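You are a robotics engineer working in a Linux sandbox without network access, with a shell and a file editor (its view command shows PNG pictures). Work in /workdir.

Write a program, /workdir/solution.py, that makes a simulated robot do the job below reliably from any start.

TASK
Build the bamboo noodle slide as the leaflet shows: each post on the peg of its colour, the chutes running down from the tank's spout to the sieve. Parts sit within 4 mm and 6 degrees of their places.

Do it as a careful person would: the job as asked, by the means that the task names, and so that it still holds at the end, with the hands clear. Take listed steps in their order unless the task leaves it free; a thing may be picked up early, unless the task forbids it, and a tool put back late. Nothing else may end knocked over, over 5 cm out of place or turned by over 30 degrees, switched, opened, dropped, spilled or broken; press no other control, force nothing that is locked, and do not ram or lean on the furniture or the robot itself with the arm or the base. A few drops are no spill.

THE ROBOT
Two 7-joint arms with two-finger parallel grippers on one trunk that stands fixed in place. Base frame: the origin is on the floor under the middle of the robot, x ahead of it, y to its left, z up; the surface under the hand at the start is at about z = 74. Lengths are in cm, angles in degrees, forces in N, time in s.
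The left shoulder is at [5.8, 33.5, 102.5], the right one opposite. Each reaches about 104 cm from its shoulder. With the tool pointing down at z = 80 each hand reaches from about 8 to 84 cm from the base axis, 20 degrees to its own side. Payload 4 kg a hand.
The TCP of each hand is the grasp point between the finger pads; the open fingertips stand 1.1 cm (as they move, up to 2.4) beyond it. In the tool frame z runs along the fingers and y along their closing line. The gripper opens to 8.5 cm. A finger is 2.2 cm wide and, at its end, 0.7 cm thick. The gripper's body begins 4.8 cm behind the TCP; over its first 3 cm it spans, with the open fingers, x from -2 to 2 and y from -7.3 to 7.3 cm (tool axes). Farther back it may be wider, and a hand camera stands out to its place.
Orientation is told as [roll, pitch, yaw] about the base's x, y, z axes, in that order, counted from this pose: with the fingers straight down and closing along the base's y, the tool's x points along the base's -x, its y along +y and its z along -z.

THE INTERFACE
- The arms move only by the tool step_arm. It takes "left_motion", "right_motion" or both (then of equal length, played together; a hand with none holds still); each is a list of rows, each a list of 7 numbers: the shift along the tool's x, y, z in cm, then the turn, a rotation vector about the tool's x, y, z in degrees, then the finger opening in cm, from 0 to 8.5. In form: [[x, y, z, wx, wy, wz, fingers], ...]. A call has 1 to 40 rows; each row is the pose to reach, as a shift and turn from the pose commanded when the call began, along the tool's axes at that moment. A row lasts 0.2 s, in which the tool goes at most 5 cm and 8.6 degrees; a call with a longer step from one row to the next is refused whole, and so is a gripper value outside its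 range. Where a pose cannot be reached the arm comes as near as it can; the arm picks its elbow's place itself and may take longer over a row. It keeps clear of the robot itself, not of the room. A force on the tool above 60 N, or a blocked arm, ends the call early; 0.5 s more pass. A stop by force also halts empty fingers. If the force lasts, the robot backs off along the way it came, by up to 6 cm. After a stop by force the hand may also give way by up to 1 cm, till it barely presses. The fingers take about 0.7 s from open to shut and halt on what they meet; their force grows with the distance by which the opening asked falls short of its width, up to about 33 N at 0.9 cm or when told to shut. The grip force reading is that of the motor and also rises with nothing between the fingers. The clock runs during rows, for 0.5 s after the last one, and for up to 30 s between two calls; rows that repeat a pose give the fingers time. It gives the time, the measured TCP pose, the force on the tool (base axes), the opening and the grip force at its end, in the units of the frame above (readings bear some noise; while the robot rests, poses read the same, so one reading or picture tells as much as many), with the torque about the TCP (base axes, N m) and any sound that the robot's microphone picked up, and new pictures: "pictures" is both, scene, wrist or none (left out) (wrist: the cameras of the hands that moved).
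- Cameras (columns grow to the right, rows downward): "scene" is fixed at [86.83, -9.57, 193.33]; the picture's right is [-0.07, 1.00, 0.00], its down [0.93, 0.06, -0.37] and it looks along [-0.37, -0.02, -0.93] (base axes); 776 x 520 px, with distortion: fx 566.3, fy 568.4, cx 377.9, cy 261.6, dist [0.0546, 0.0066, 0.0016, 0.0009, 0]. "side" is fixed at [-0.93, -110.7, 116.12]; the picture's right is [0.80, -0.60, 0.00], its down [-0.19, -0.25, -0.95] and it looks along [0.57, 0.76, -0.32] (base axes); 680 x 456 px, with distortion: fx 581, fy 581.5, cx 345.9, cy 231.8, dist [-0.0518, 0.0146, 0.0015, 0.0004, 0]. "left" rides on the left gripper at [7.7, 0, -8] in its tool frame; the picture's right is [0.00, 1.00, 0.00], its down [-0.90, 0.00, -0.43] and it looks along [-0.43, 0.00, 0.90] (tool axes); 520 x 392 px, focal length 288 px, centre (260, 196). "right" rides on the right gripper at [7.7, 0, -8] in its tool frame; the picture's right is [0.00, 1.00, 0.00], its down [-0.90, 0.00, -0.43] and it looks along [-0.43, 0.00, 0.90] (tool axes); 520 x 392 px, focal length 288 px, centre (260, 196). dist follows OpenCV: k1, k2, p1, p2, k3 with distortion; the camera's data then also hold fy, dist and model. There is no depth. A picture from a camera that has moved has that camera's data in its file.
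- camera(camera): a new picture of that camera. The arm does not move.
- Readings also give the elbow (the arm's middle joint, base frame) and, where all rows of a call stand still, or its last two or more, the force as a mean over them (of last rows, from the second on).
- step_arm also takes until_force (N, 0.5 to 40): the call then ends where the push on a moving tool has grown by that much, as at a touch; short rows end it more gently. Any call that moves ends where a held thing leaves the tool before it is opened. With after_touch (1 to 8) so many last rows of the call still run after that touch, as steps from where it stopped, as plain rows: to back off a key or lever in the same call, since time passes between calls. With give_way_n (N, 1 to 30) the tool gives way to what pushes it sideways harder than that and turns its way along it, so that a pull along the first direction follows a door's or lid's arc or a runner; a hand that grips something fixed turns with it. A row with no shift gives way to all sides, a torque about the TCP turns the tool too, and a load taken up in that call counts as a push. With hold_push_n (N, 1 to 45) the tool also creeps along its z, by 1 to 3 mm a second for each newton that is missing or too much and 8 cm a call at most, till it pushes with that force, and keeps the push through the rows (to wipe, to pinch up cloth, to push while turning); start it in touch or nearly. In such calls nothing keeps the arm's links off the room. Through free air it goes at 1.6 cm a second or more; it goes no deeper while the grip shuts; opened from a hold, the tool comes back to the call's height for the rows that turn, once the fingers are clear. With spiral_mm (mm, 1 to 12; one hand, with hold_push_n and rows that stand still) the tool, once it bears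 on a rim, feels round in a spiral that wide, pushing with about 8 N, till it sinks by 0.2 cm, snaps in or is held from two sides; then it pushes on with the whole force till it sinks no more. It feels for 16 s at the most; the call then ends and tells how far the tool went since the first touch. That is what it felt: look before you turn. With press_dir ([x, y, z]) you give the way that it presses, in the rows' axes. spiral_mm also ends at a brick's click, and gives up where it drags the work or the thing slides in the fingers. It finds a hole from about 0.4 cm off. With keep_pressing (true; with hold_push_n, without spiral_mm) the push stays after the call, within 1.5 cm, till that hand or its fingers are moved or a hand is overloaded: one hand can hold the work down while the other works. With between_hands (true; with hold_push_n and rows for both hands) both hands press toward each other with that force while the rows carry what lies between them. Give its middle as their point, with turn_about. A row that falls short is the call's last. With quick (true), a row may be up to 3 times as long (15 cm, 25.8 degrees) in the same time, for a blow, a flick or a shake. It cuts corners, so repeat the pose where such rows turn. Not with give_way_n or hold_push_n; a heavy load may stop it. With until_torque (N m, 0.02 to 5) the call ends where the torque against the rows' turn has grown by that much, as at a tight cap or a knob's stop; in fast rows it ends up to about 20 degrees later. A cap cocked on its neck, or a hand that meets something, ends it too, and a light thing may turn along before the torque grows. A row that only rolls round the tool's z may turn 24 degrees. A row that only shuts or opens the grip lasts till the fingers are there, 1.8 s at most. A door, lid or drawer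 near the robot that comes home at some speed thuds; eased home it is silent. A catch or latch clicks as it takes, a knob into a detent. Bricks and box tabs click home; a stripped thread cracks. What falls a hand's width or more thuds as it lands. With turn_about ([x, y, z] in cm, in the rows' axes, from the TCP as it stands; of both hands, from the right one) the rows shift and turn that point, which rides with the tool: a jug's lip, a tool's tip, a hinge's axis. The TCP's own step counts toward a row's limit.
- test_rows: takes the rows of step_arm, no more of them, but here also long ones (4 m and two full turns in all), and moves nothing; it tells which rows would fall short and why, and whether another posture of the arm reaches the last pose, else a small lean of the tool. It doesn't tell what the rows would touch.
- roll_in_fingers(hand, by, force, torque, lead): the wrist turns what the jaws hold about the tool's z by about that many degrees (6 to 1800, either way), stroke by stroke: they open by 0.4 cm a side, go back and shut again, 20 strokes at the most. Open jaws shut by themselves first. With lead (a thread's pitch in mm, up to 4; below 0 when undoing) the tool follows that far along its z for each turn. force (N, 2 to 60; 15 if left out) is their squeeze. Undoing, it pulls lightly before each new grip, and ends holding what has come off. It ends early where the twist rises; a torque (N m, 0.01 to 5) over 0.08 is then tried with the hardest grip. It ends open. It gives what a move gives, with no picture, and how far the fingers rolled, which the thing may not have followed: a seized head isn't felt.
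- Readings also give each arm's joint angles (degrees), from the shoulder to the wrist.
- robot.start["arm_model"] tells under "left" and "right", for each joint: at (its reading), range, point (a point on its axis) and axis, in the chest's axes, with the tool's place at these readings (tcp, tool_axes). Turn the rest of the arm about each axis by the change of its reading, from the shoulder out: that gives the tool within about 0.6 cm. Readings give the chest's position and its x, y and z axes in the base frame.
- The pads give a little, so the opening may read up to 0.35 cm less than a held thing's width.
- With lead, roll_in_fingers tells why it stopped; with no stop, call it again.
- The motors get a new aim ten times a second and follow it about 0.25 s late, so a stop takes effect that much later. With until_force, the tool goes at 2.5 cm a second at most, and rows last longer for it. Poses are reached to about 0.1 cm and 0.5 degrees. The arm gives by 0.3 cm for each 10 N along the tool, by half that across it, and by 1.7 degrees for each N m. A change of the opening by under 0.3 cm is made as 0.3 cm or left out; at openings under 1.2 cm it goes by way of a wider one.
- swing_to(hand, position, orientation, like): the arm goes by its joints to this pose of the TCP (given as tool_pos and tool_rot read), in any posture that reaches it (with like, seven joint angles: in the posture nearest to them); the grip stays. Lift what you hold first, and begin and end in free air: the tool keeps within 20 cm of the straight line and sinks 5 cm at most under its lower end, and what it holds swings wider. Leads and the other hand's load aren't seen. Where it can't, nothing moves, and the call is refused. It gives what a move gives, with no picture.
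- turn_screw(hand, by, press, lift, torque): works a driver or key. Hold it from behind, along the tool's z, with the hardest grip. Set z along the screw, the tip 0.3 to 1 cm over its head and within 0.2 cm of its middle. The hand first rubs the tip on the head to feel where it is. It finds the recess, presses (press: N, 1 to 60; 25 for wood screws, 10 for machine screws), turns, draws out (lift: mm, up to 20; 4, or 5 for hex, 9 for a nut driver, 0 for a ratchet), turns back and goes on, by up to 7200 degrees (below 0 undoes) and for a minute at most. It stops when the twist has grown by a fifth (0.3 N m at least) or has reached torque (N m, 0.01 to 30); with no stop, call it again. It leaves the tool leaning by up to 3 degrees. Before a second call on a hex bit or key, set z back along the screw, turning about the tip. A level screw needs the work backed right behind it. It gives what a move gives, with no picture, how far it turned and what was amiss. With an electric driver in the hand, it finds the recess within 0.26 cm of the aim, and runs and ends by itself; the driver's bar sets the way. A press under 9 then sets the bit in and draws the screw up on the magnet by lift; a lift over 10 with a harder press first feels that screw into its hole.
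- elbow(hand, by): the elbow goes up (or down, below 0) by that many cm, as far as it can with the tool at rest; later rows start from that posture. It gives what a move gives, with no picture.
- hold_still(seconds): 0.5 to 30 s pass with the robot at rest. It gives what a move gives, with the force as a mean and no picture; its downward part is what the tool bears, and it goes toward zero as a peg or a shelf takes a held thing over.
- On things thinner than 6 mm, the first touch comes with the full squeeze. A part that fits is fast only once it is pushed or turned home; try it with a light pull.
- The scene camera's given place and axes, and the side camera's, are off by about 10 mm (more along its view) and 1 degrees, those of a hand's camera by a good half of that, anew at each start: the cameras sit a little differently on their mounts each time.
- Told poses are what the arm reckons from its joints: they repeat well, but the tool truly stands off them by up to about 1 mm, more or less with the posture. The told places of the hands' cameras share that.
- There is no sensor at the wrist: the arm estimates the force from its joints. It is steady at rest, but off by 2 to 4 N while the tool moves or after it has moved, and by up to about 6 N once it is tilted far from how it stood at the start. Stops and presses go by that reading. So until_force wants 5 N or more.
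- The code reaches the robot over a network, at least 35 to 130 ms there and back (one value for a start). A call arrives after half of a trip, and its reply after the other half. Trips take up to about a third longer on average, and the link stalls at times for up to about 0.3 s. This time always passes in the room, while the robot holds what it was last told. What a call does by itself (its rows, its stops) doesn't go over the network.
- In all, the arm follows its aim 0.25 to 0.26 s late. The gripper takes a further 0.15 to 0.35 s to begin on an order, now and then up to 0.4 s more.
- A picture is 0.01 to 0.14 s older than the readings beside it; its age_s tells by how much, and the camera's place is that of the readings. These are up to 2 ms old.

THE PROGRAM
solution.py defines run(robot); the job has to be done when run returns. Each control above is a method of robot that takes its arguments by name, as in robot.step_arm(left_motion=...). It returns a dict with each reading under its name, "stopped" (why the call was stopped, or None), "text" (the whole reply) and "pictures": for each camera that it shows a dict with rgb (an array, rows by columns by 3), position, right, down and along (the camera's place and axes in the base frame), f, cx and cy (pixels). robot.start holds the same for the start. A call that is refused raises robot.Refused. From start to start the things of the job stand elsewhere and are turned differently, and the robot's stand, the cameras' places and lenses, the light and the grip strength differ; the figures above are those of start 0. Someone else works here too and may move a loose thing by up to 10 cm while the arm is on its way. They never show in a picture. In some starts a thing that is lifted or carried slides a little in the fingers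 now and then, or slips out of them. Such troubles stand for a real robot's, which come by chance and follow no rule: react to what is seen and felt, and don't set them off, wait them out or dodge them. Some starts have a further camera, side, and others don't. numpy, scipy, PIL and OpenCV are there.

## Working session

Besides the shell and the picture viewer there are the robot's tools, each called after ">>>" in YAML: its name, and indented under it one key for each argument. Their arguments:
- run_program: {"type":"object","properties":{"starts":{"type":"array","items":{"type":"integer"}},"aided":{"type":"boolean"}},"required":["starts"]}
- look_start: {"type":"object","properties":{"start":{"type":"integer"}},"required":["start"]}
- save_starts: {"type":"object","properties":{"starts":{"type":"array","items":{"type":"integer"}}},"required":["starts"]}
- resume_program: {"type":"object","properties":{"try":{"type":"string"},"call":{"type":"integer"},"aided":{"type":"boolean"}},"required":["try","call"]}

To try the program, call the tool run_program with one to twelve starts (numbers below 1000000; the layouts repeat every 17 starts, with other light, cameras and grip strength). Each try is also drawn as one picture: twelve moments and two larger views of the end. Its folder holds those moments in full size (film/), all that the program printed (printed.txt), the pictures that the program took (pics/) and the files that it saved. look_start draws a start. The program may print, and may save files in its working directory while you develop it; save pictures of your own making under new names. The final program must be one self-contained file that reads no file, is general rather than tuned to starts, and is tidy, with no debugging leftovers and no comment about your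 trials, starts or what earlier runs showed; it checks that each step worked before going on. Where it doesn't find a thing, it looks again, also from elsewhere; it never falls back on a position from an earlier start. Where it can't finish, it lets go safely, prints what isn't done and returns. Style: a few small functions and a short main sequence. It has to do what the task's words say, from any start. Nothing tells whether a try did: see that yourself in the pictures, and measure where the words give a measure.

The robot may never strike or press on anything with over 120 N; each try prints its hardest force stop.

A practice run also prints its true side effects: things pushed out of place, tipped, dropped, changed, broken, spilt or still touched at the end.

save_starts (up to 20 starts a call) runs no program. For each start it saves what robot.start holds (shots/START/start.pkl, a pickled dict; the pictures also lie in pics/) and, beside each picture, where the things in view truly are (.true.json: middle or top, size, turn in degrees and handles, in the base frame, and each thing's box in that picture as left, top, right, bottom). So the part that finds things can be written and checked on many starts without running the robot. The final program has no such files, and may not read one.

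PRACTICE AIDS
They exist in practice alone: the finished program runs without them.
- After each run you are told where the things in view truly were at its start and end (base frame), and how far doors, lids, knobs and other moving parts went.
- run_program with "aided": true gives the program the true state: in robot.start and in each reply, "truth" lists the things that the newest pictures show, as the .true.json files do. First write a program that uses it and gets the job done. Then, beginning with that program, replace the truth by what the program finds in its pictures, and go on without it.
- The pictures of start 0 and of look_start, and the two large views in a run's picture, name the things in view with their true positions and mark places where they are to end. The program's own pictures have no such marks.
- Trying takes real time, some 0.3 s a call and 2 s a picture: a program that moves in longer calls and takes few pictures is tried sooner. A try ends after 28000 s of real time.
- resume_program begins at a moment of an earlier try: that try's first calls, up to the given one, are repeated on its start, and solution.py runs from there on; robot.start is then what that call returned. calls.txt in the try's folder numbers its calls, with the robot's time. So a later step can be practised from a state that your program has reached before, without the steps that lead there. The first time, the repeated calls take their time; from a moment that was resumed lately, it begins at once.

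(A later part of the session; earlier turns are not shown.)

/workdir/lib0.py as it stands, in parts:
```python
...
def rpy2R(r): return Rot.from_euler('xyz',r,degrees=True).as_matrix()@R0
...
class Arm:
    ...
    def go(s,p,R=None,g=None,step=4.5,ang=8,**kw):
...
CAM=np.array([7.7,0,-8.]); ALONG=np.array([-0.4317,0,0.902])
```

View /workdir/v/l0.png

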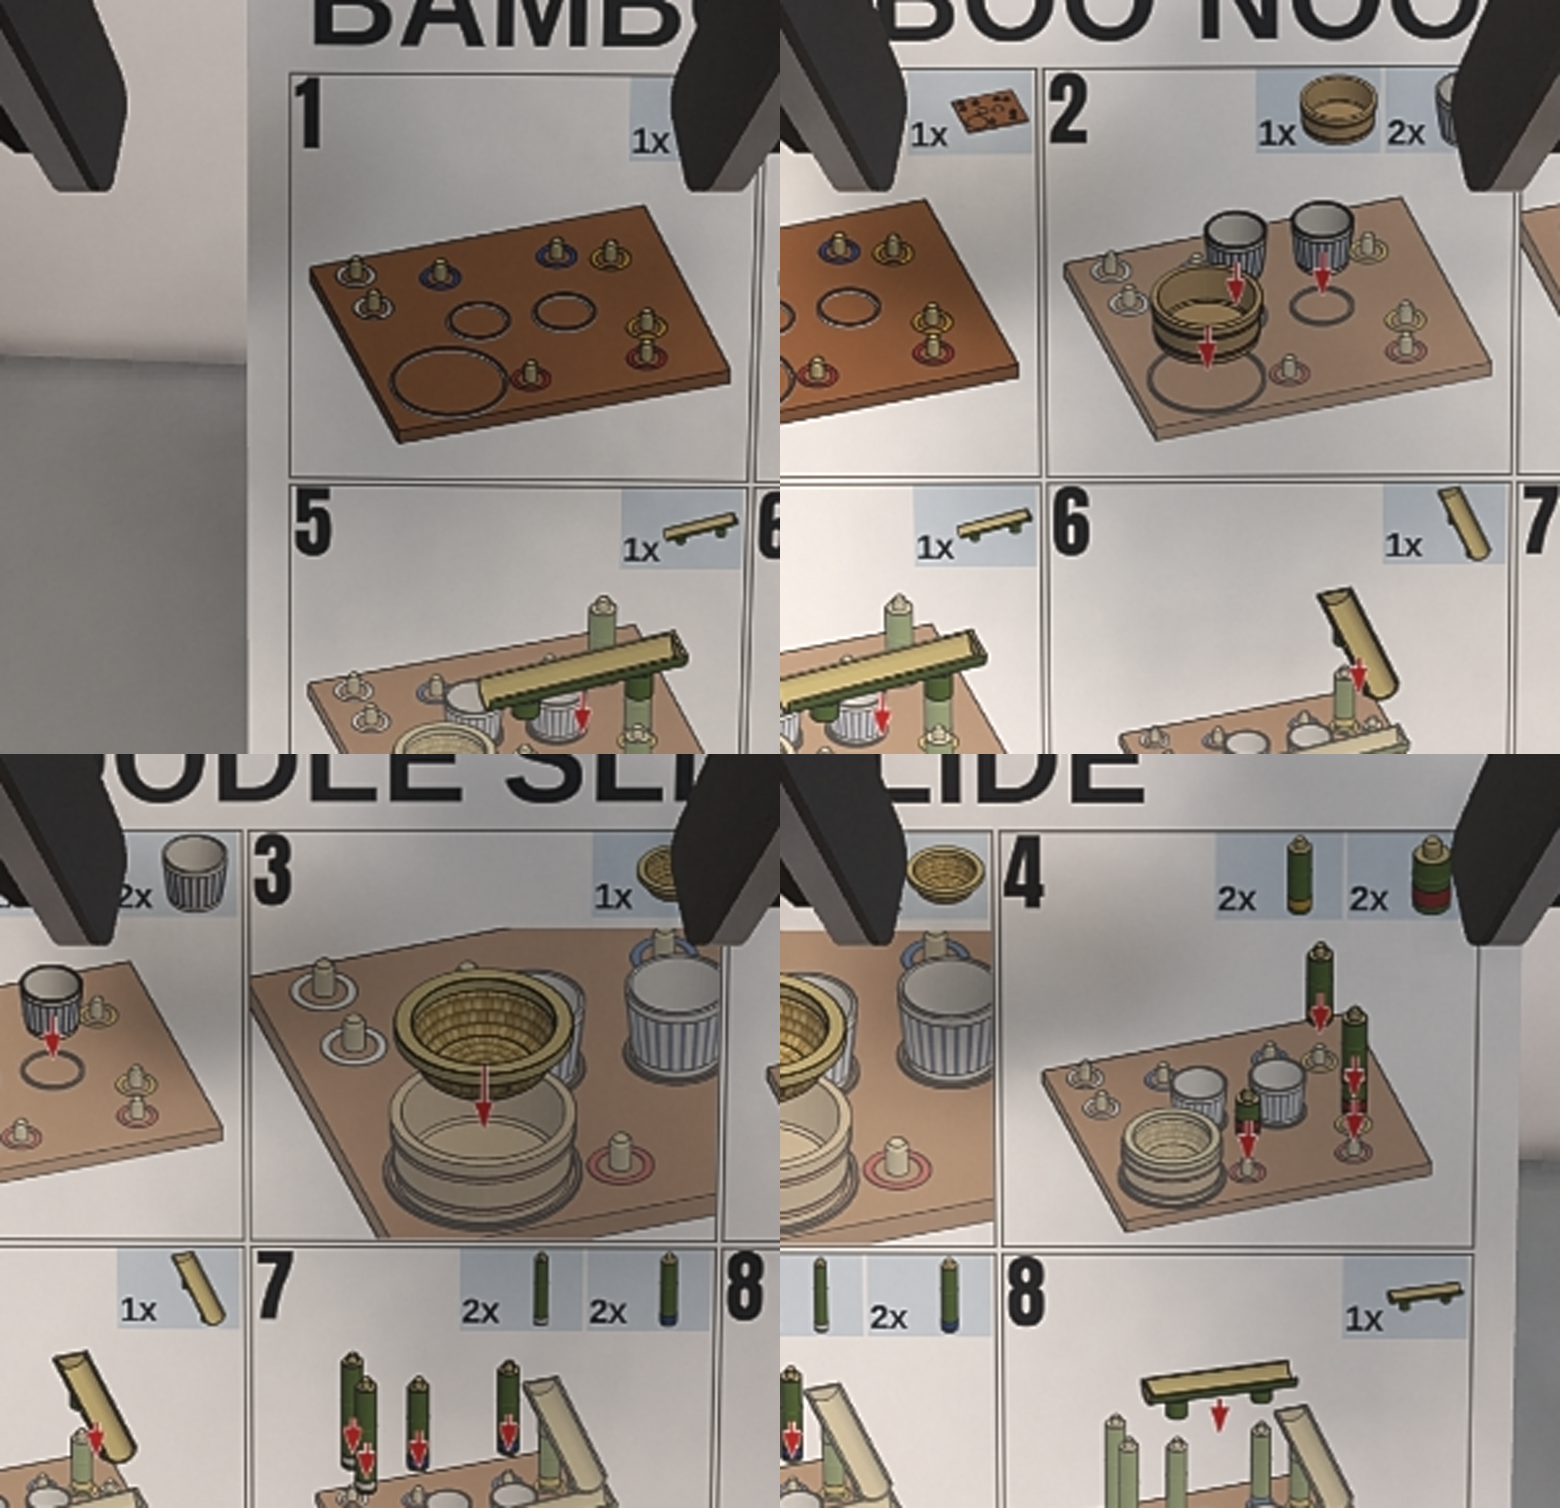

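View /workdir/v/l1.png

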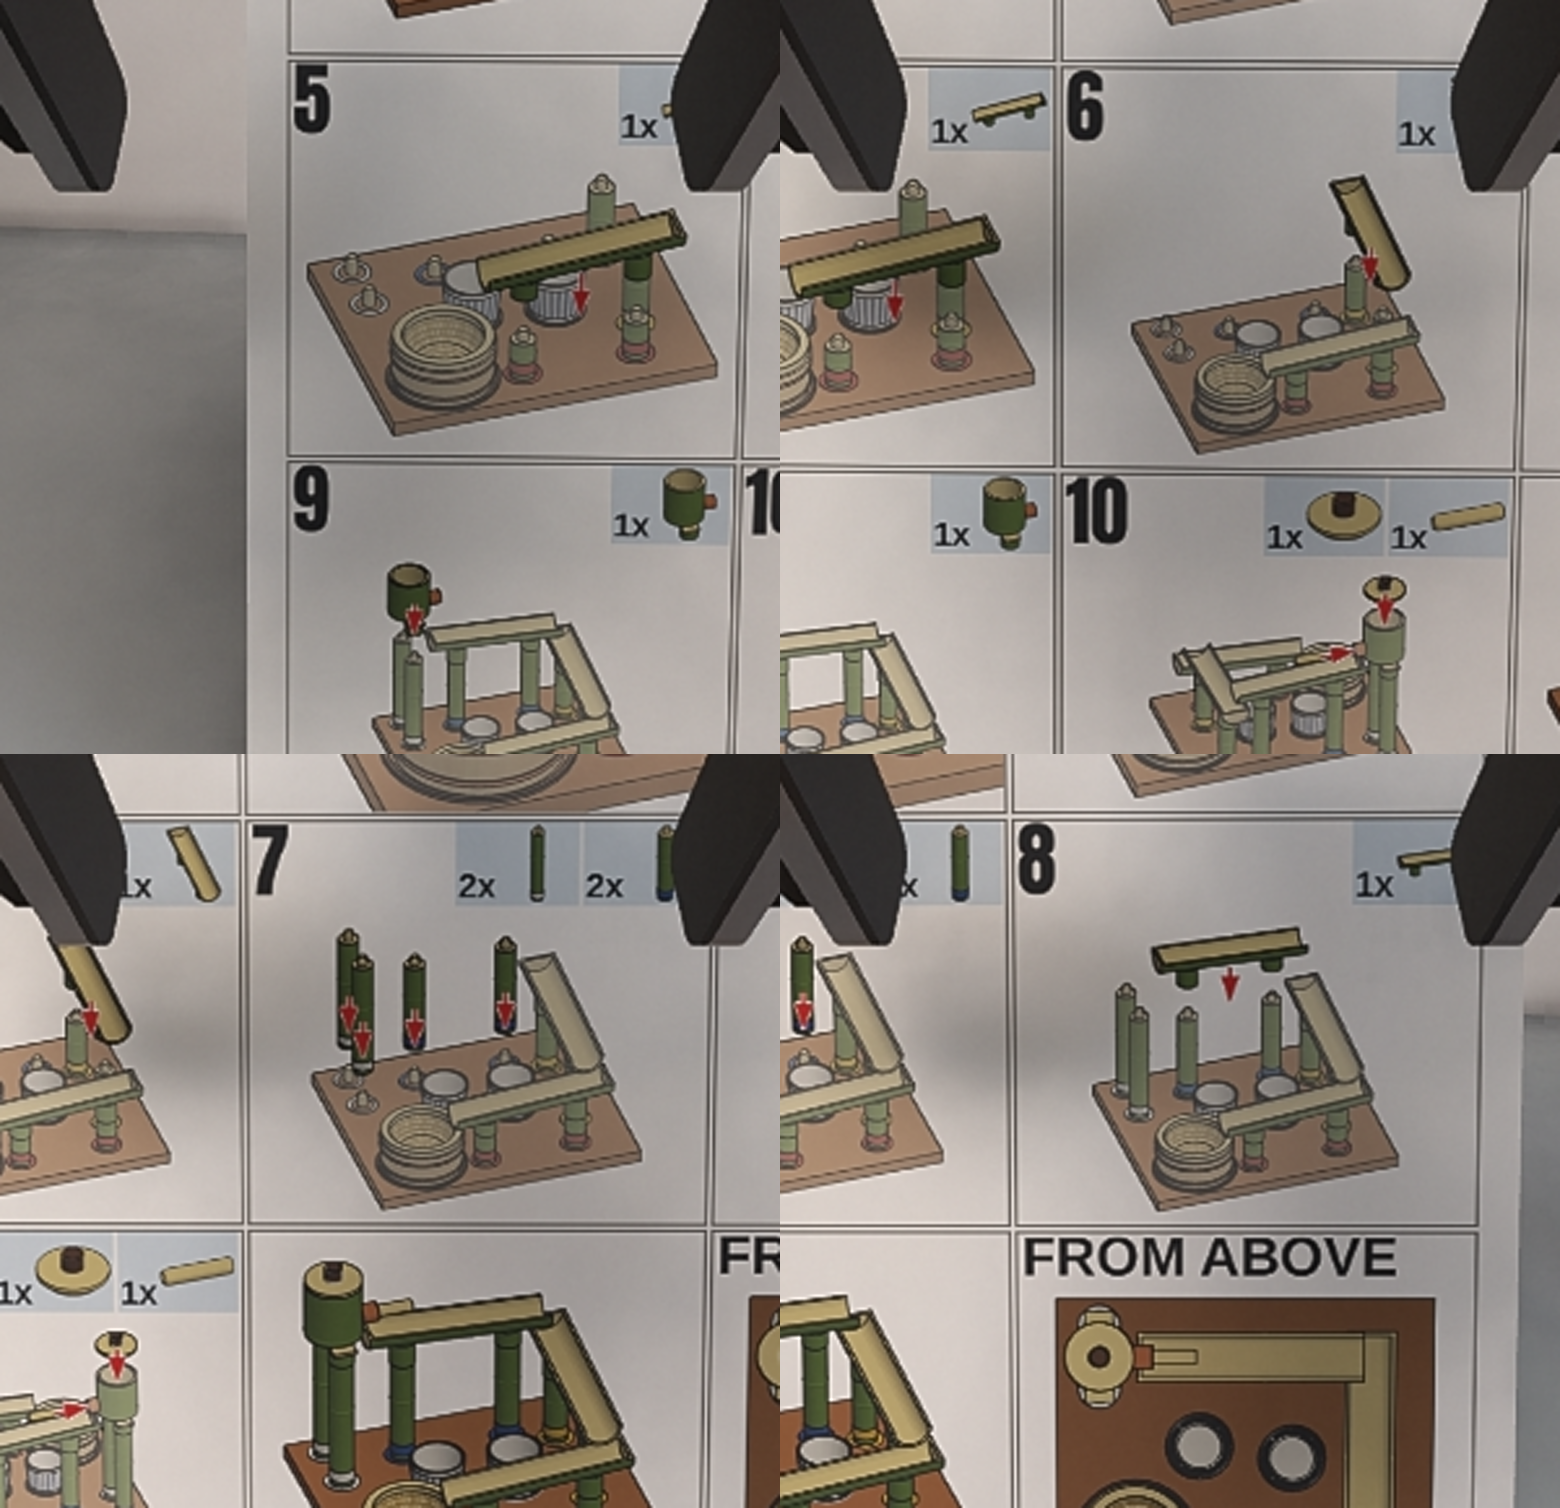

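View /workdir/v/l2.png

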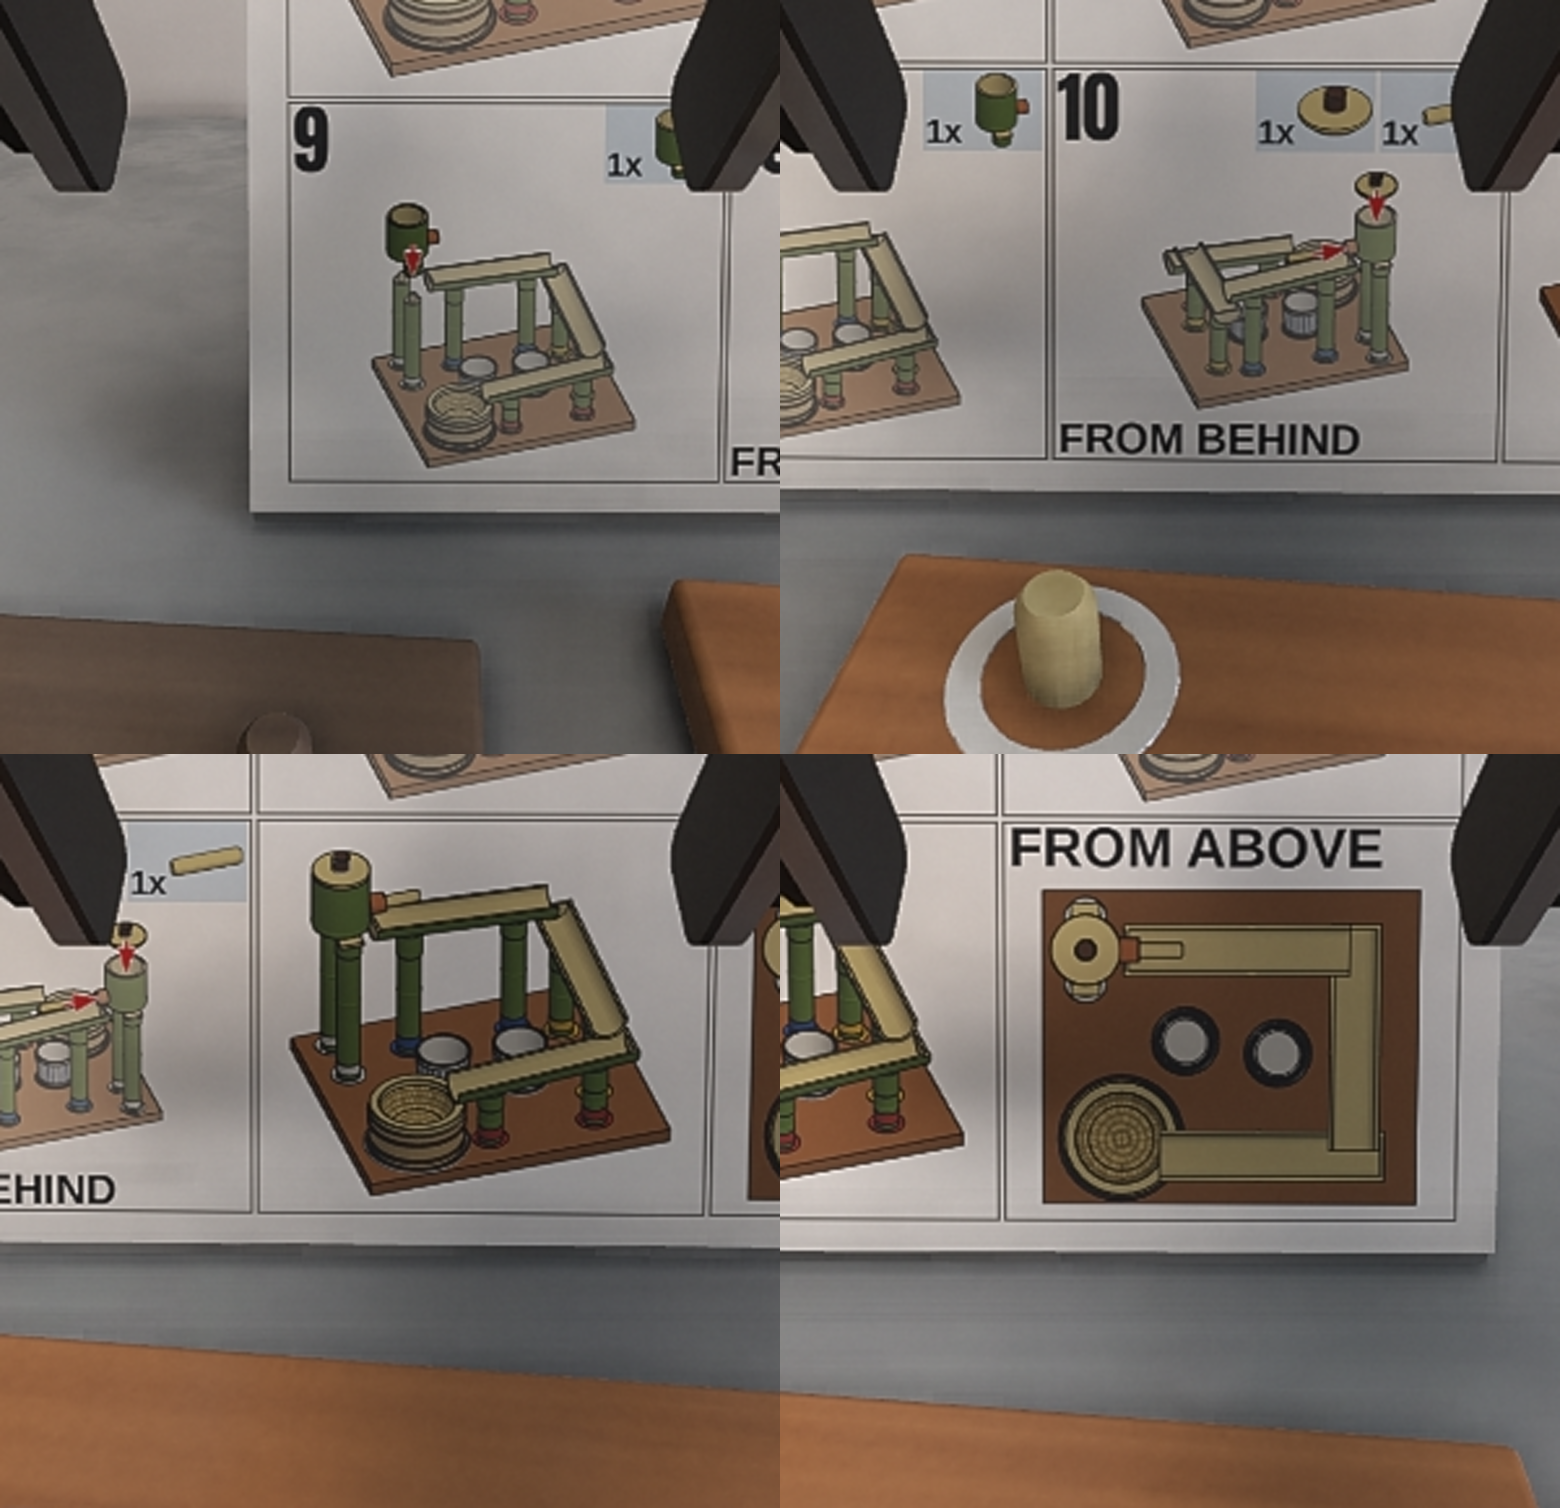

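```bash
cd /workdir; python3 -c "
import pickle
for s in range(17):
    d=pickle.load(open(f'shots/{s}/start.pkl','rb'))
    p=d['pictures']
    print(s,d['left_tool_pos'],d['left_tool_rot'],d['right_tool_pos'],d['right_tool_rot'],d['chest position'],[(k,v['f'],v['rgb'].shape[:2],'dist' in v) for k,v in p.items() if k in('left','right')], 'side' in p, d['right_joint angles'])
"
cat >> lib0.py <<'EOF'
def look(A,target,az,off,dist,**kw):
    """camera looks at target, heading az, off degrees from vertical"""
    R=rpy2R([0,-(off-25.6),az])
    p=np.array(target,float)-R@ALONG*dist-R@CAM
    return A.go(p,R,**kw)
EOF
cat lib0.py > solution.py; cat >> solution.py <<'EOF'
def run(robot):
    st={'last':robot.start}
    A=Arm(robot,'right',st); L=Arm(robot,'left',st)
    log=[]
    def shot(X,name,*a):
        o=look(X,*a,pictures='wrist'); log.append((name,X.side,o))
        print(name,o[X.side+'_tool_pos'],o[X.side+'_tool_rot'],o[X.side+'_joint angles'],[t['name'] for t in o['truth']['things']] if isinstance(o['truth'],dict) else [t['name'] for t in o['truth']])
    b=[48.6,-19.4,75.6]
    for az,off,d in [(0,0,34),(0,25,32),(0,45,32),(-50,25,32),(50,25,32),(90,10,32),(130,20,34),(60,40,30),(0,0,26)]:
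        shot(A,'base',b,az,off,d)
    shot(A,'peg',[40,-30,76],0,55,14)
    A.go([45,-35,100])
    shot(A,'tub',[35.5,-40,77],0,0,22)
    shot(A,'tub',[35.5,-40,77],0,60,20)
    shot(A,'sieve',[33.5,-56,77],0,60,20)
    shot(A,'sieve',[33.5,-56,77],0,0,22)
    A.go([45,-50,100])
    shot(A,'chute',[48,-49.6,77],0,0,24)
    A.go([60,-50,100],rpy2R([0,0,0]))
    shot(A,'chute',[73.7,-59.7,77],-32,25,22)
    shot(A,'chute',[73.7,-59.7,77],-32,68,20)
    A.go([60,-52,100])
    shot(A,'chute',[73.7,-59.7,78],30,50,24)
    A.go([50,-45,105],rpy2R([0,0,0]))
    shot(L,'tank',[35.6,24.9,80],0,0,24)
    shot(L,'tank',[35.6,24.9,80],0,50,22)
    L.go([35,24,105])
    shot(L,'tank',[35.6,24.9,80],-60,50,22)
    L.go([35,24,105])
    shot(L,'lid',[49.2,30.4,76],-30,40,26)
    L.go([40,20,105])
    shot(L,'cup',[43.2,11.7,78],0,45,20)
    L.go([40,10,105],rpy2R([0,0,0]))
    shot(L,'spout',[54.3,5.4,76],0,20,24)
    L.go([45,20,110],rpy2R([0,0,0]))
    pickle.dump(log,open('exp2.pkl','wb'))
EOF
```

```text
0 [47.8, 25.88, 106.13] [0.0, -0.1, 0.0] [53.63, -8.78, 102.28] [0.0, -0.1, 0.0] [-0.01, 0.02, 102.48] [('right', 288.3, (392, 520), False), ('left', 288.3, (392, 520), False)] True [10.7, 35.5, -31.6, 66.1, 18.0, 82.9, 140.4]
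1 [47.65, 26.11, 104.87] [0.0, 0.0, 0.1] [48.45, -24.64, 106.32] [0.0, -0.1, 0.0] [0.01, -0.0, 102.48] [('right', 288.3, (392, 520), False), ('left', 288.3, (392, 520), False)] True [-28.6, 29.5, -65.2, 81.6, 26.6, 85.5, 144.3]
2 [49.05, 57.05, 104.54] [0.0, 0.0, 0.0] [37.51, -3.43, 104.42] [0.0, -0.1, 0.2] [-0.01, 0.0, 102.5] [('right', 288.3, (392, 520), False), ('left', 288.3, (392, 520), False)] True [39.1, 17.6, -5.5, 85.8, 1.8, 76.6, 135.5]
3 [49.12, 23.3, 104.52] [0.0, 0.2, 0.0] [44.33, -11.84, 109.57] [0.0, 0.1, 0.1] [-0.01, -0.03, 102.47] [('right', 288.3, (392, 520), False), ('left', 288.3, (392, 520), False)] True [6.8, 20.3, -33.0, 75.8, 10.9, 87.1, 141.4]
4 [44.13, 44.54, 106.28] [0.0, -0.1, 0.0] [37.38, -4.21, 109.23] [0.0, 0.0, 0.0] [-0.01, -0.01, 102.48] [('right', 288.3, (392, 520), False), ('left', 288.3, (392, 520), False)] True [43.0, 15.6, 0.9, 79.6, -0.2, 84.9, 137.8]
5 [49.69, 21.99, 103.3] [0.0, 0.0, 0.0] [44.47, -11.76, 104.21] [0.0, 0.0, 0.0] [0.02, 0.01, 102.48] [('right', 288.3, (392, 520), False), ('left', 288.3, (392, 520), False)] True [6.2, 21.8, -33.1, 83.9, 12.0, 77.8, 140.1]
6 [41.8, 19.12, 107.86] [0.0, 0.0, 0.0] [42.69, -17.02, 109.18] [0.0, 0.0, 0.0] [-0.01, -0.0, 102.48] [('right', 288.3, (392, 520), False), ('left', 288.3, (392, 520), False)] True [-9.9, 17.0, -45.6, 83.3, 12.2, 84.8, 144.5]
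7 [43.33, 46.6, 109.88] [0.0, -0.1, 0.1] [37.58, -1.66, 100.01] [0.0, 0.0, 0.0] [0.02, -0.0, 102.48] [('right', 288.3, (392, 520), False), ('left', 288.3, (392, 520), False)] True [42.4, 21.0, -3.1, 89.2, 1.2, 69.8, 134.3]
8 [51.1, 26.97, 100.04] [0.0, 0.0, 0.0] [50.84, -19.24, 99.35] [0.0, 0.0, 0.0] [-0.0, -0.01, 102.49] [('right', 288.3, (392, 520), False), ('left', 288.3, (392, 520), False)] True [-13.5, 32.9, -50.8, 84.1, 25.9, 75.2, 140.6]
9 [50.87, 19.12, 99.5] [0.0, -0.1, 0.0] [42.97, -16.31, 108.16] [-0.1, 0.0, 0.0] [-0.0, -0.01, 102.47] [('right', 288.3, (392, 520), False), ('left', 288.3, (392, 520), False)] True [-8.1, 18.0, -44.8, 83.9, 12.7, 83.4, 143.3]
10 [44.17, 12.8, 108.5] [0.0, 0.0, 0.0] [50.54, -19.98, 99.05] [0.0, -0.1, 0.0] [-0.01, -0.01, 102.48] [('right', 288.3, (392, 520), False), ('left', 288.3, (392, 520), False)] True [-14.3, 32.1, -49.8, 85.5, 25.0, 74.0, 141.9]
11 [52.17, 15.25, 102.44] [0.0, -0.1, 0.0] [42.07, -18.58, 107.02] [0.1, -0.1, 0.1] [-0.02, -0.0, 102.49] [('right', 288.3, (392, 520), False), ('left', 288.3, (392, 520), False)] True [-15.1, 16.3, -48.6, 88.7, 12.3, 80.5, 145.7]
12 [45.99, 28.86, 102.38] [0.0, 0.1, 0.1] [52.18, -15.2, 100.0] [0.2, 0.0, 0.1] [0.0, -0.0, 102.48] [('right', 288.3, (392, 520), False), ('left', 288.3, (392, 520), False)] True [-2.9, 33.0, -40.9, 78.2, 21.4, 76.4, 141.7]
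13 [51.17, 36.26, 105.8] [0.0, -0.1, 0.0] [44.01, -13.23, 107.64] [0.0, -0.1, 0.0] [0.0, 0.01, 102.48] [('right', 288.3, (392, 520), False), ('left', 288.3, (392, 520), False)] True [-0.4, 20.6, -40.6, 80.8, 13.4, 83.4, 140.1]
14 [50.78, 19.17, 99.67] [0.0, 0.0, 0.1] [49.13, -23.29, 99.79] [0.0, -0.1, -0.1] [-0.0, -0.0, 102.47] [('right', 288.3, (392, 520), False), ('left', 288.3, (392, 520), False)] True [-24.5, 32.3, -59.9, 88.8, 28.5, 75.4, 141.1]
15 [44.85, 10.19, 106.51] [0.0, -0.1, 0.0] [46.19, -28.66, 102.21] [0.0, 0.0, 0.0] [-0.02, 0.0, 102.47] [('right', 288.3, (392, 520), False), ('left', 288.3, (392, 520), False)] True [-42.3, 39.2, -85.1, 92.5, 39.2, 85.0, 134.5]
16 [50.1, 21.0, 101.23] [0.0, 0.0, 0.0] [50.81, -19.27, 100.18] [0.0, 0.1, 0.1] [-0.01, 0.01, 102.49] [('right', 288.3, (392, 520), False), ('left', 288.3, (392, 520), False)] True [-12.0, 31.4, -47.6, 83.1, 23.4, 75.8, 142.8]
```

>>> run_program:
  starts: [0]
  aided: true

```text
start 0: the program ran to its end; ended at 62 s after 34 calls; force stops 0; side effects: none; picture: runs/003_start0/film.png
truly, at the start (base frame, cm): noodle slide base middle [48.6, -19.4, 75.7], turned -91.0 degrees; red-banded bamboo post middle [51.0, 3.0, 77.3], turned -90.0 degrees; red-banded bamboo post middle [37.2, 14.3, 77.3], turned -138.0 degrees; yellow-banded bamboo post middle [51.0, 9.2, 79.2], turned -90.0 degrees; yellow-banded bamboo post middle [61.6, 36.2, 78.4], turned -4.0 degrees; blue-banded bamboo post middle [51.0, 15.4, 81.1], turned -90.0 degrees; blue-banded bamboo post middle [57.8, 15.4, 81.1], turned -90.0 degrees; white-banded bamboo post middle [51.0, 21.6, 82.8], turned -90.0 degrees; white-banded bamboo post middle [57.8, 21.6, 82.8], turned -90.0 degrees; bamboo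 chute middle [44.6, -49.6, 77.2], turned 90.0 degrees; bamboo chute middle [51.4, -49.6, 77.2], turned 90.0 degrees; bamboo chute middle [73.7, -59.7, 76.4], turned -122.0 degrees; bamboo water tank middle [35.6, 24.9, 78.5], turned -142.0 degrees; cane spout middle [54.3, 5.4, 75.4], turned -91.0 degrees; tank lid middle [49.2, 30.4, 75.3], turned -135.0 degrees; striped dipping cup middle [43.2, 11.7, 77.1], turned -90.0 degrees
truly, at the end (base frame, cm): noodle slide base middle [48.6, -19.4, 75.7], turned -91.0 degrees; red-banded bamboo post middle [51.0, 3.0, 77.3], turned -90.0 degrees; red-banded bamboo post middle [37.2, 14.3, 77.3], turned -138.0 degrees; yellow-banded bamboo post middle [51.0, 9.2, 79.2], turned -90.0 degrees; yellow-banded bamboo post middle [61.6, 36.2, 78.4], turned -4.0 degrees; blue-banded bamboo post middle [51.0, 15.4, 81.1], turned -90.0 degrees; blue-banded bamboo post middle [57.8, 15.4, 81.1], turned -90.0 degrees; white-banded bamboo post middle [51.0, 21.6, 82.8], turned -90.0 degrees; white-banded bamboo post middle [57.8, 21.6, 82.8], turned -90.0 degrees; bamboo chute middle [44.6, -49.6, 77.2], turned 90.0 degrees; bamboo chute middle [51.4, -49.6, 77.2], turned 90.0 degrees; bamboo chute middle [73.7, -59.7, 76.4], turned -122.0 degrees; bamboo water tank middle [35.6, 24.9, 78.5], turned -142.0 degrees; cane spout middle [54.3, 5.4, 75.4], turned -91.0 degrees; tank lid middle [49.2, 30.4, 75.3], turned -135.0 degrees; striped dipping cup middle [43.2, 11.7, 77.1], turned -90.0 degrees
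mboo post', 'blue-banded bamboo post', 'blue-banded bamboo post', 'white-banded bamboo post', 'white-banded bamboo post', 'bamboo chute', 'bamboo chute', 'bamboo chute', 'bamboo water tank', 'cane spout', 'tank lid', 'striped dipping cup']
tank [30.18, 24.96, 90.41] [0.2, -19.0, 0.1] [-36.4, -6.2, -58.5, 144.9, 6.0, 21.0, 151.8] ['noodle slide base', 'red-banded bamboo post', 'red-banded bamboo post', 'yellow-banded bamboo post', 'yellow-banded bamboo post', 'blue-banded bamboo post', 'blue-banded bamboo post', 'white-banded bamboo post', 'white-banded bamboo post', 'bamboo chute', 'bamboo chute', 'bamboo chute', 'bamboo water tank', 'cane spout', 'tank lid', 'striped dipping cup']
tank [32.43, 30.55, 90.02] [0.2, -24.5, -60.3] [98.9, -63.8, 66.3, 141.8, 58.0, 58.5, 175.5] ['noodle slide base', 'red-banded bamboo post', 'red-banded bamboo post', 'yellow-banded bamboo post', 'yellow-banded bamboo post', 'blue-banded bamboo post', 'blue-banded bamboo post', 'white-banded bamboo post', 'white-banded bamboo post', 'bamboo chute', 'bamboo chute', 'bamboo chute', 'bamboo water tank', 'cane spout', 'tank lid', 'striped dipping cup']
lid [43.03, 34.02, 90.07] [-0.1, -14.4, -29.9] [116.9, -67.1, 71.8, 126.2, 69.8, 78.6, 142.2] ['noodle slide base', 'red-banded bamboo post', 'red-banded bamboo post', 'yellow-banded bamboo post', 'yellow-banded bamboo post', 'blue-banded bamboo post', 'blue-banded bamboo post', 'white-banded bamboo post', 'white-banded bamboo post', 'bamboo chute', 'bamboo chute', 'bamboo chute', 'bamboo water tank', 'cane spout', 'tank lid', 'striped dipping cup']
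cup [38.99, 11.72, 87.16] [-0.2, -19.6, -0.1] [169.6, -38.3, 107.0, 129.0, 74.2, 54.8, 69.9] ['noodle slide base', 'red-banded bamboo post', 'red-banded bamboo post', 'yellow-banded bamboo post', 'yellow-banded bamboo post', 'blue-banded bamboo post', 'blue-banded bamboo post', 'white-banded bamboo post', 'white-banded bamboo post', 'bamboo chute', 'bamboo chute', 'bamboo chute', 'bamboo water tank', 'cane spout', 'tank lid', 'striped dipping cup']
spout [52.92, 5.5, 89.74] [-0.1, 5.6, 0.1] [175.4, -69.8, 91.4, 73.7, 65.0, 96.1, 109.9] ['noodle slide base', 'red-banded bamboo post', 'red-banded bamboo post', 'yellow-banded bamboo post', 'yellow-banded bamboo post', 'blue-banded bamboo post', 'blue-banded bamboo post', 'white-banded bamboo post', 'white-banded bamboo post', 'bamboo chute', 'bamboo chute', 'bamboo chute', 'bamboo water tank', 'cane spout', 'tank lid', 'striped dipping cup']
```

```bash
cd /workdir; cut -c1-130 runs/003_start0/printed.txt; ls runs/003_start0; cat > mont.py <<'EOF'
import sys,cv2,numpy as np
def mont(ims,out,cols=2,scale=1.5,labels=None):
    ims=[cv2.resize(i,None,fx=scale,fy=scale,interpolation=cv2.INTER_CUBIC) for i in ims]
    H=max(i.shape[0] for i in ims);W=max(i.shape[1] for i in ims)
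    ims=[cv2.copyMakeBorder(i,0,H-i.shape[0],0,W-i.shape[1],0) for i in ims]
    if labels:
        for i,l in zip(ims,labels): cv2.putText(i,str(l),(5,18),0,0.6,(0,255,255),2)
    while len(ims)%cols: ims.append(np.zeros_like(ims[0]))
    cv2.imwrite(out,np.vstack([np.hstack(ims[k:k+cols]) for k in range(0,len(ims),cols)]))
if __name__=='__main__':
    out,cols,scale=sys.argv[1],int(sys.argv[2]),float(sys.argv[3])
    mont([cv2.imread(f) for f in sys.argv[4:]],out,cols,scale,[f.split('/')[-1] for f in sys.argv[4:]])
EOF
python3 -c "
import pickle
from mont import *
log=pickle.load(open('runs/003_start0/exp2.pkl','rb'))
ims=[o['pictures'][s]['rgb'][::-1,::-1,::-1].copy() for n,s,o in log]
mont(ims[:9],'v/a.png',3,1,list(range(9)))
mont(ims[9:15],'v/b.png',2,1.5,list(range(9,15)))
mont(ims[15:18]+ims[18:19],'v/c.png',2,1.5,list(range(15,19)))
mont(ims[19:],'v/d.png',2,1.5,list(range(19,25)))
"
```

```text
base [52.0, -19.36, 99.06] [0.1, 25.6, -0.2] [0.4, 48.8, -31.6, 53.2, 12.1, 106.2, 153.4] ['noodle slide base', 'red-banded bamboo
base [42.75, -19.5, 96.53] [-0.2, 0.5, 0.1] [-7.1, 20.5, -36.2, 101.7, 13.4, 62.6, 146.5] ['noodle slide base', 'red-banded bamboo
base [35.95, -19.39, 93.23] [0.2, -19.2, -0.1] [-1.2, 3.9, -36.7, 131.5, 25.4, 31.9, 124.7] ['noodle slide base', 'red-banded bamb
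base [44.77, -14.84, 96.61] [0.1, 0.5, -49.6] [6.9, 22.9, -24.8, 95.7, 9.9, 63.7, 96.1] ['noodle slide base', 'red-banded bamboo p
base [44.78, -23.98, 96.53] [-0.1, 0.5, 49.7] [-34.1, 40.3, -79.3, 100.1, 41.1, 76.0, 175.3] ['noodle slide base', 'red-banded bam
base [47.09, -20.97, 96.98] [-1.2, 10.5, 75.9] [-15.8, 69.5, -107.9, 90.1, 68.8, 117.2, 175.3] ['noodle slide base', 'red-banded b
base [47.08, -20.98, 96.97] [-1.2, 10.6, 76.4] [-15.7, 69.5, -107.9, 90.2, 68.9, 117.3, 175.7] ['noodle slide base', 'red-banded b
base [43.69, -27.89, 92.75] [-0.5, -14.7, 60.0] [-45.6, 78.2, -118.9, 116.2, 70.4, 95.6, 163.1] ['noodle slide base', 'red-banded 
base [52.05, -19.38, 90.92] [-0.2, 25.9, 0.0] [-11.6, 67.7, -74.5, 60.4, 44.3, 106.6, 132.3] ['noodle slide base', 'red-banded bam
peg [40.44, -28.92, 81.83] [0.1, -23.8, 0.1] [-39.1, 59.0, -83.1, 144.8, 101.4, 67.8, 68.8] ['noodle slide base', 'red-banded bamb
tub [39.06, -39.87, 88.44] [0.3, 25.5, 0.2] [-48.4, 66.6, -84.8, 96.4, 48.8, 100.5, 134.2] ['noodle slide base', 'red-banded bambo
tub [32.32, -40.07, 86.0] [-0.2, -15.4, -0.1] [-81.9, 36.3, -86.9, 144.9, 72.0, 38.3, 119.5] ['noodle slide base', 'red-banded bam
sieve [32.24, -40.63, 86.0] [-0.1, -15.9, 0.0] [-83.9, 35.8, -86.3, 145.1, 72.3, 36.7, 121.3] ['noodle slide base', 'red-banded ba
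sieve [37.02, -55.95, 88.46] [0.3, 25.6, -0.1] [-62.2, 57.5, -68.2, 89.7, 48.4, 96.6, 165.1] ['noodle slide base', 'red-banded bam
chute [51.48, -49.58, 90.32] [-0.1, 25.8, 0.2] [-38.6, 63.5, -63.5, 60.7, 48.1, 107.7, 166.4] ['noodle slide base', 'red-banded ba
chute [72.26, -58.85, 88.83] [0.0, 0.5, -32.0] [-22.2, 76.4, -56.6, 3.3, 55.9, 102.2, 167.3] ['noodle slide base', 'red-banded bam
chute [67.47, -55.7, 83.72] [0.1, -42.3, -32.2] [-43.7, 53.9, -46.7, 103.8, 114.2, 43.1, 72.2] ['noodle slide base', 'red-banded b
chute [64.82, -60.34, 92.24] [-2.4, -29.3, 13.5] [-65.7, 83.5, -109.3, 81.7, 90.6, 80.9, 175.6] ['noodle slide base', 'red-banded 
tank [39.04, 24.91, 93.43] [-0.1, 25.8, 0.0] [-18.6, 38.6, -46.3, 92.7, 15.6, 83.7, 148.3] ['noodle slide base', 'red-banded bambo
tank [30.18, 24.96, 90.41] [0.2, -19.0, 0.1] [-36.4, -6.2, -58.5, 144.9, 6.0, 21.0, 151.8] ['noodle slide base', 'red-banded bambo
tank [32.43, 30.55, 90.02] [0.2, -24.5, -60.3] [98.9, -63.8, 66.3, 141.8, 58.0, 58.5, 175.5] ['noodle slide base', 'red-banded bam
lid [43.03, 34.02, 90.07] [-0.1, -14.4, -29.9] [116.9, -67.1, 71.8, 126.2, 69.8, 78.6, 142.2] ['noodle slide base', 'red-banded ba
cup [38.99, 11.72, 87.16] [-0.2, -19.6, -0.1] [169.6, -38.3, 107.0, 129.0, 74.2, 54.8, 69.9] ['noodle slide base', 'red-banded bam
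spout [52.92, 5.5, 89.74] [-0.1, 5.6, 0.1] [175.4, -69.8, 91.4, 73.7, 65.0, 96.1, 109.9] ['noodle slide base', 'red-banded bamboo 
calls.txt
exp2.pkl
film
film.png
pics
printed.txt
solution.py
```

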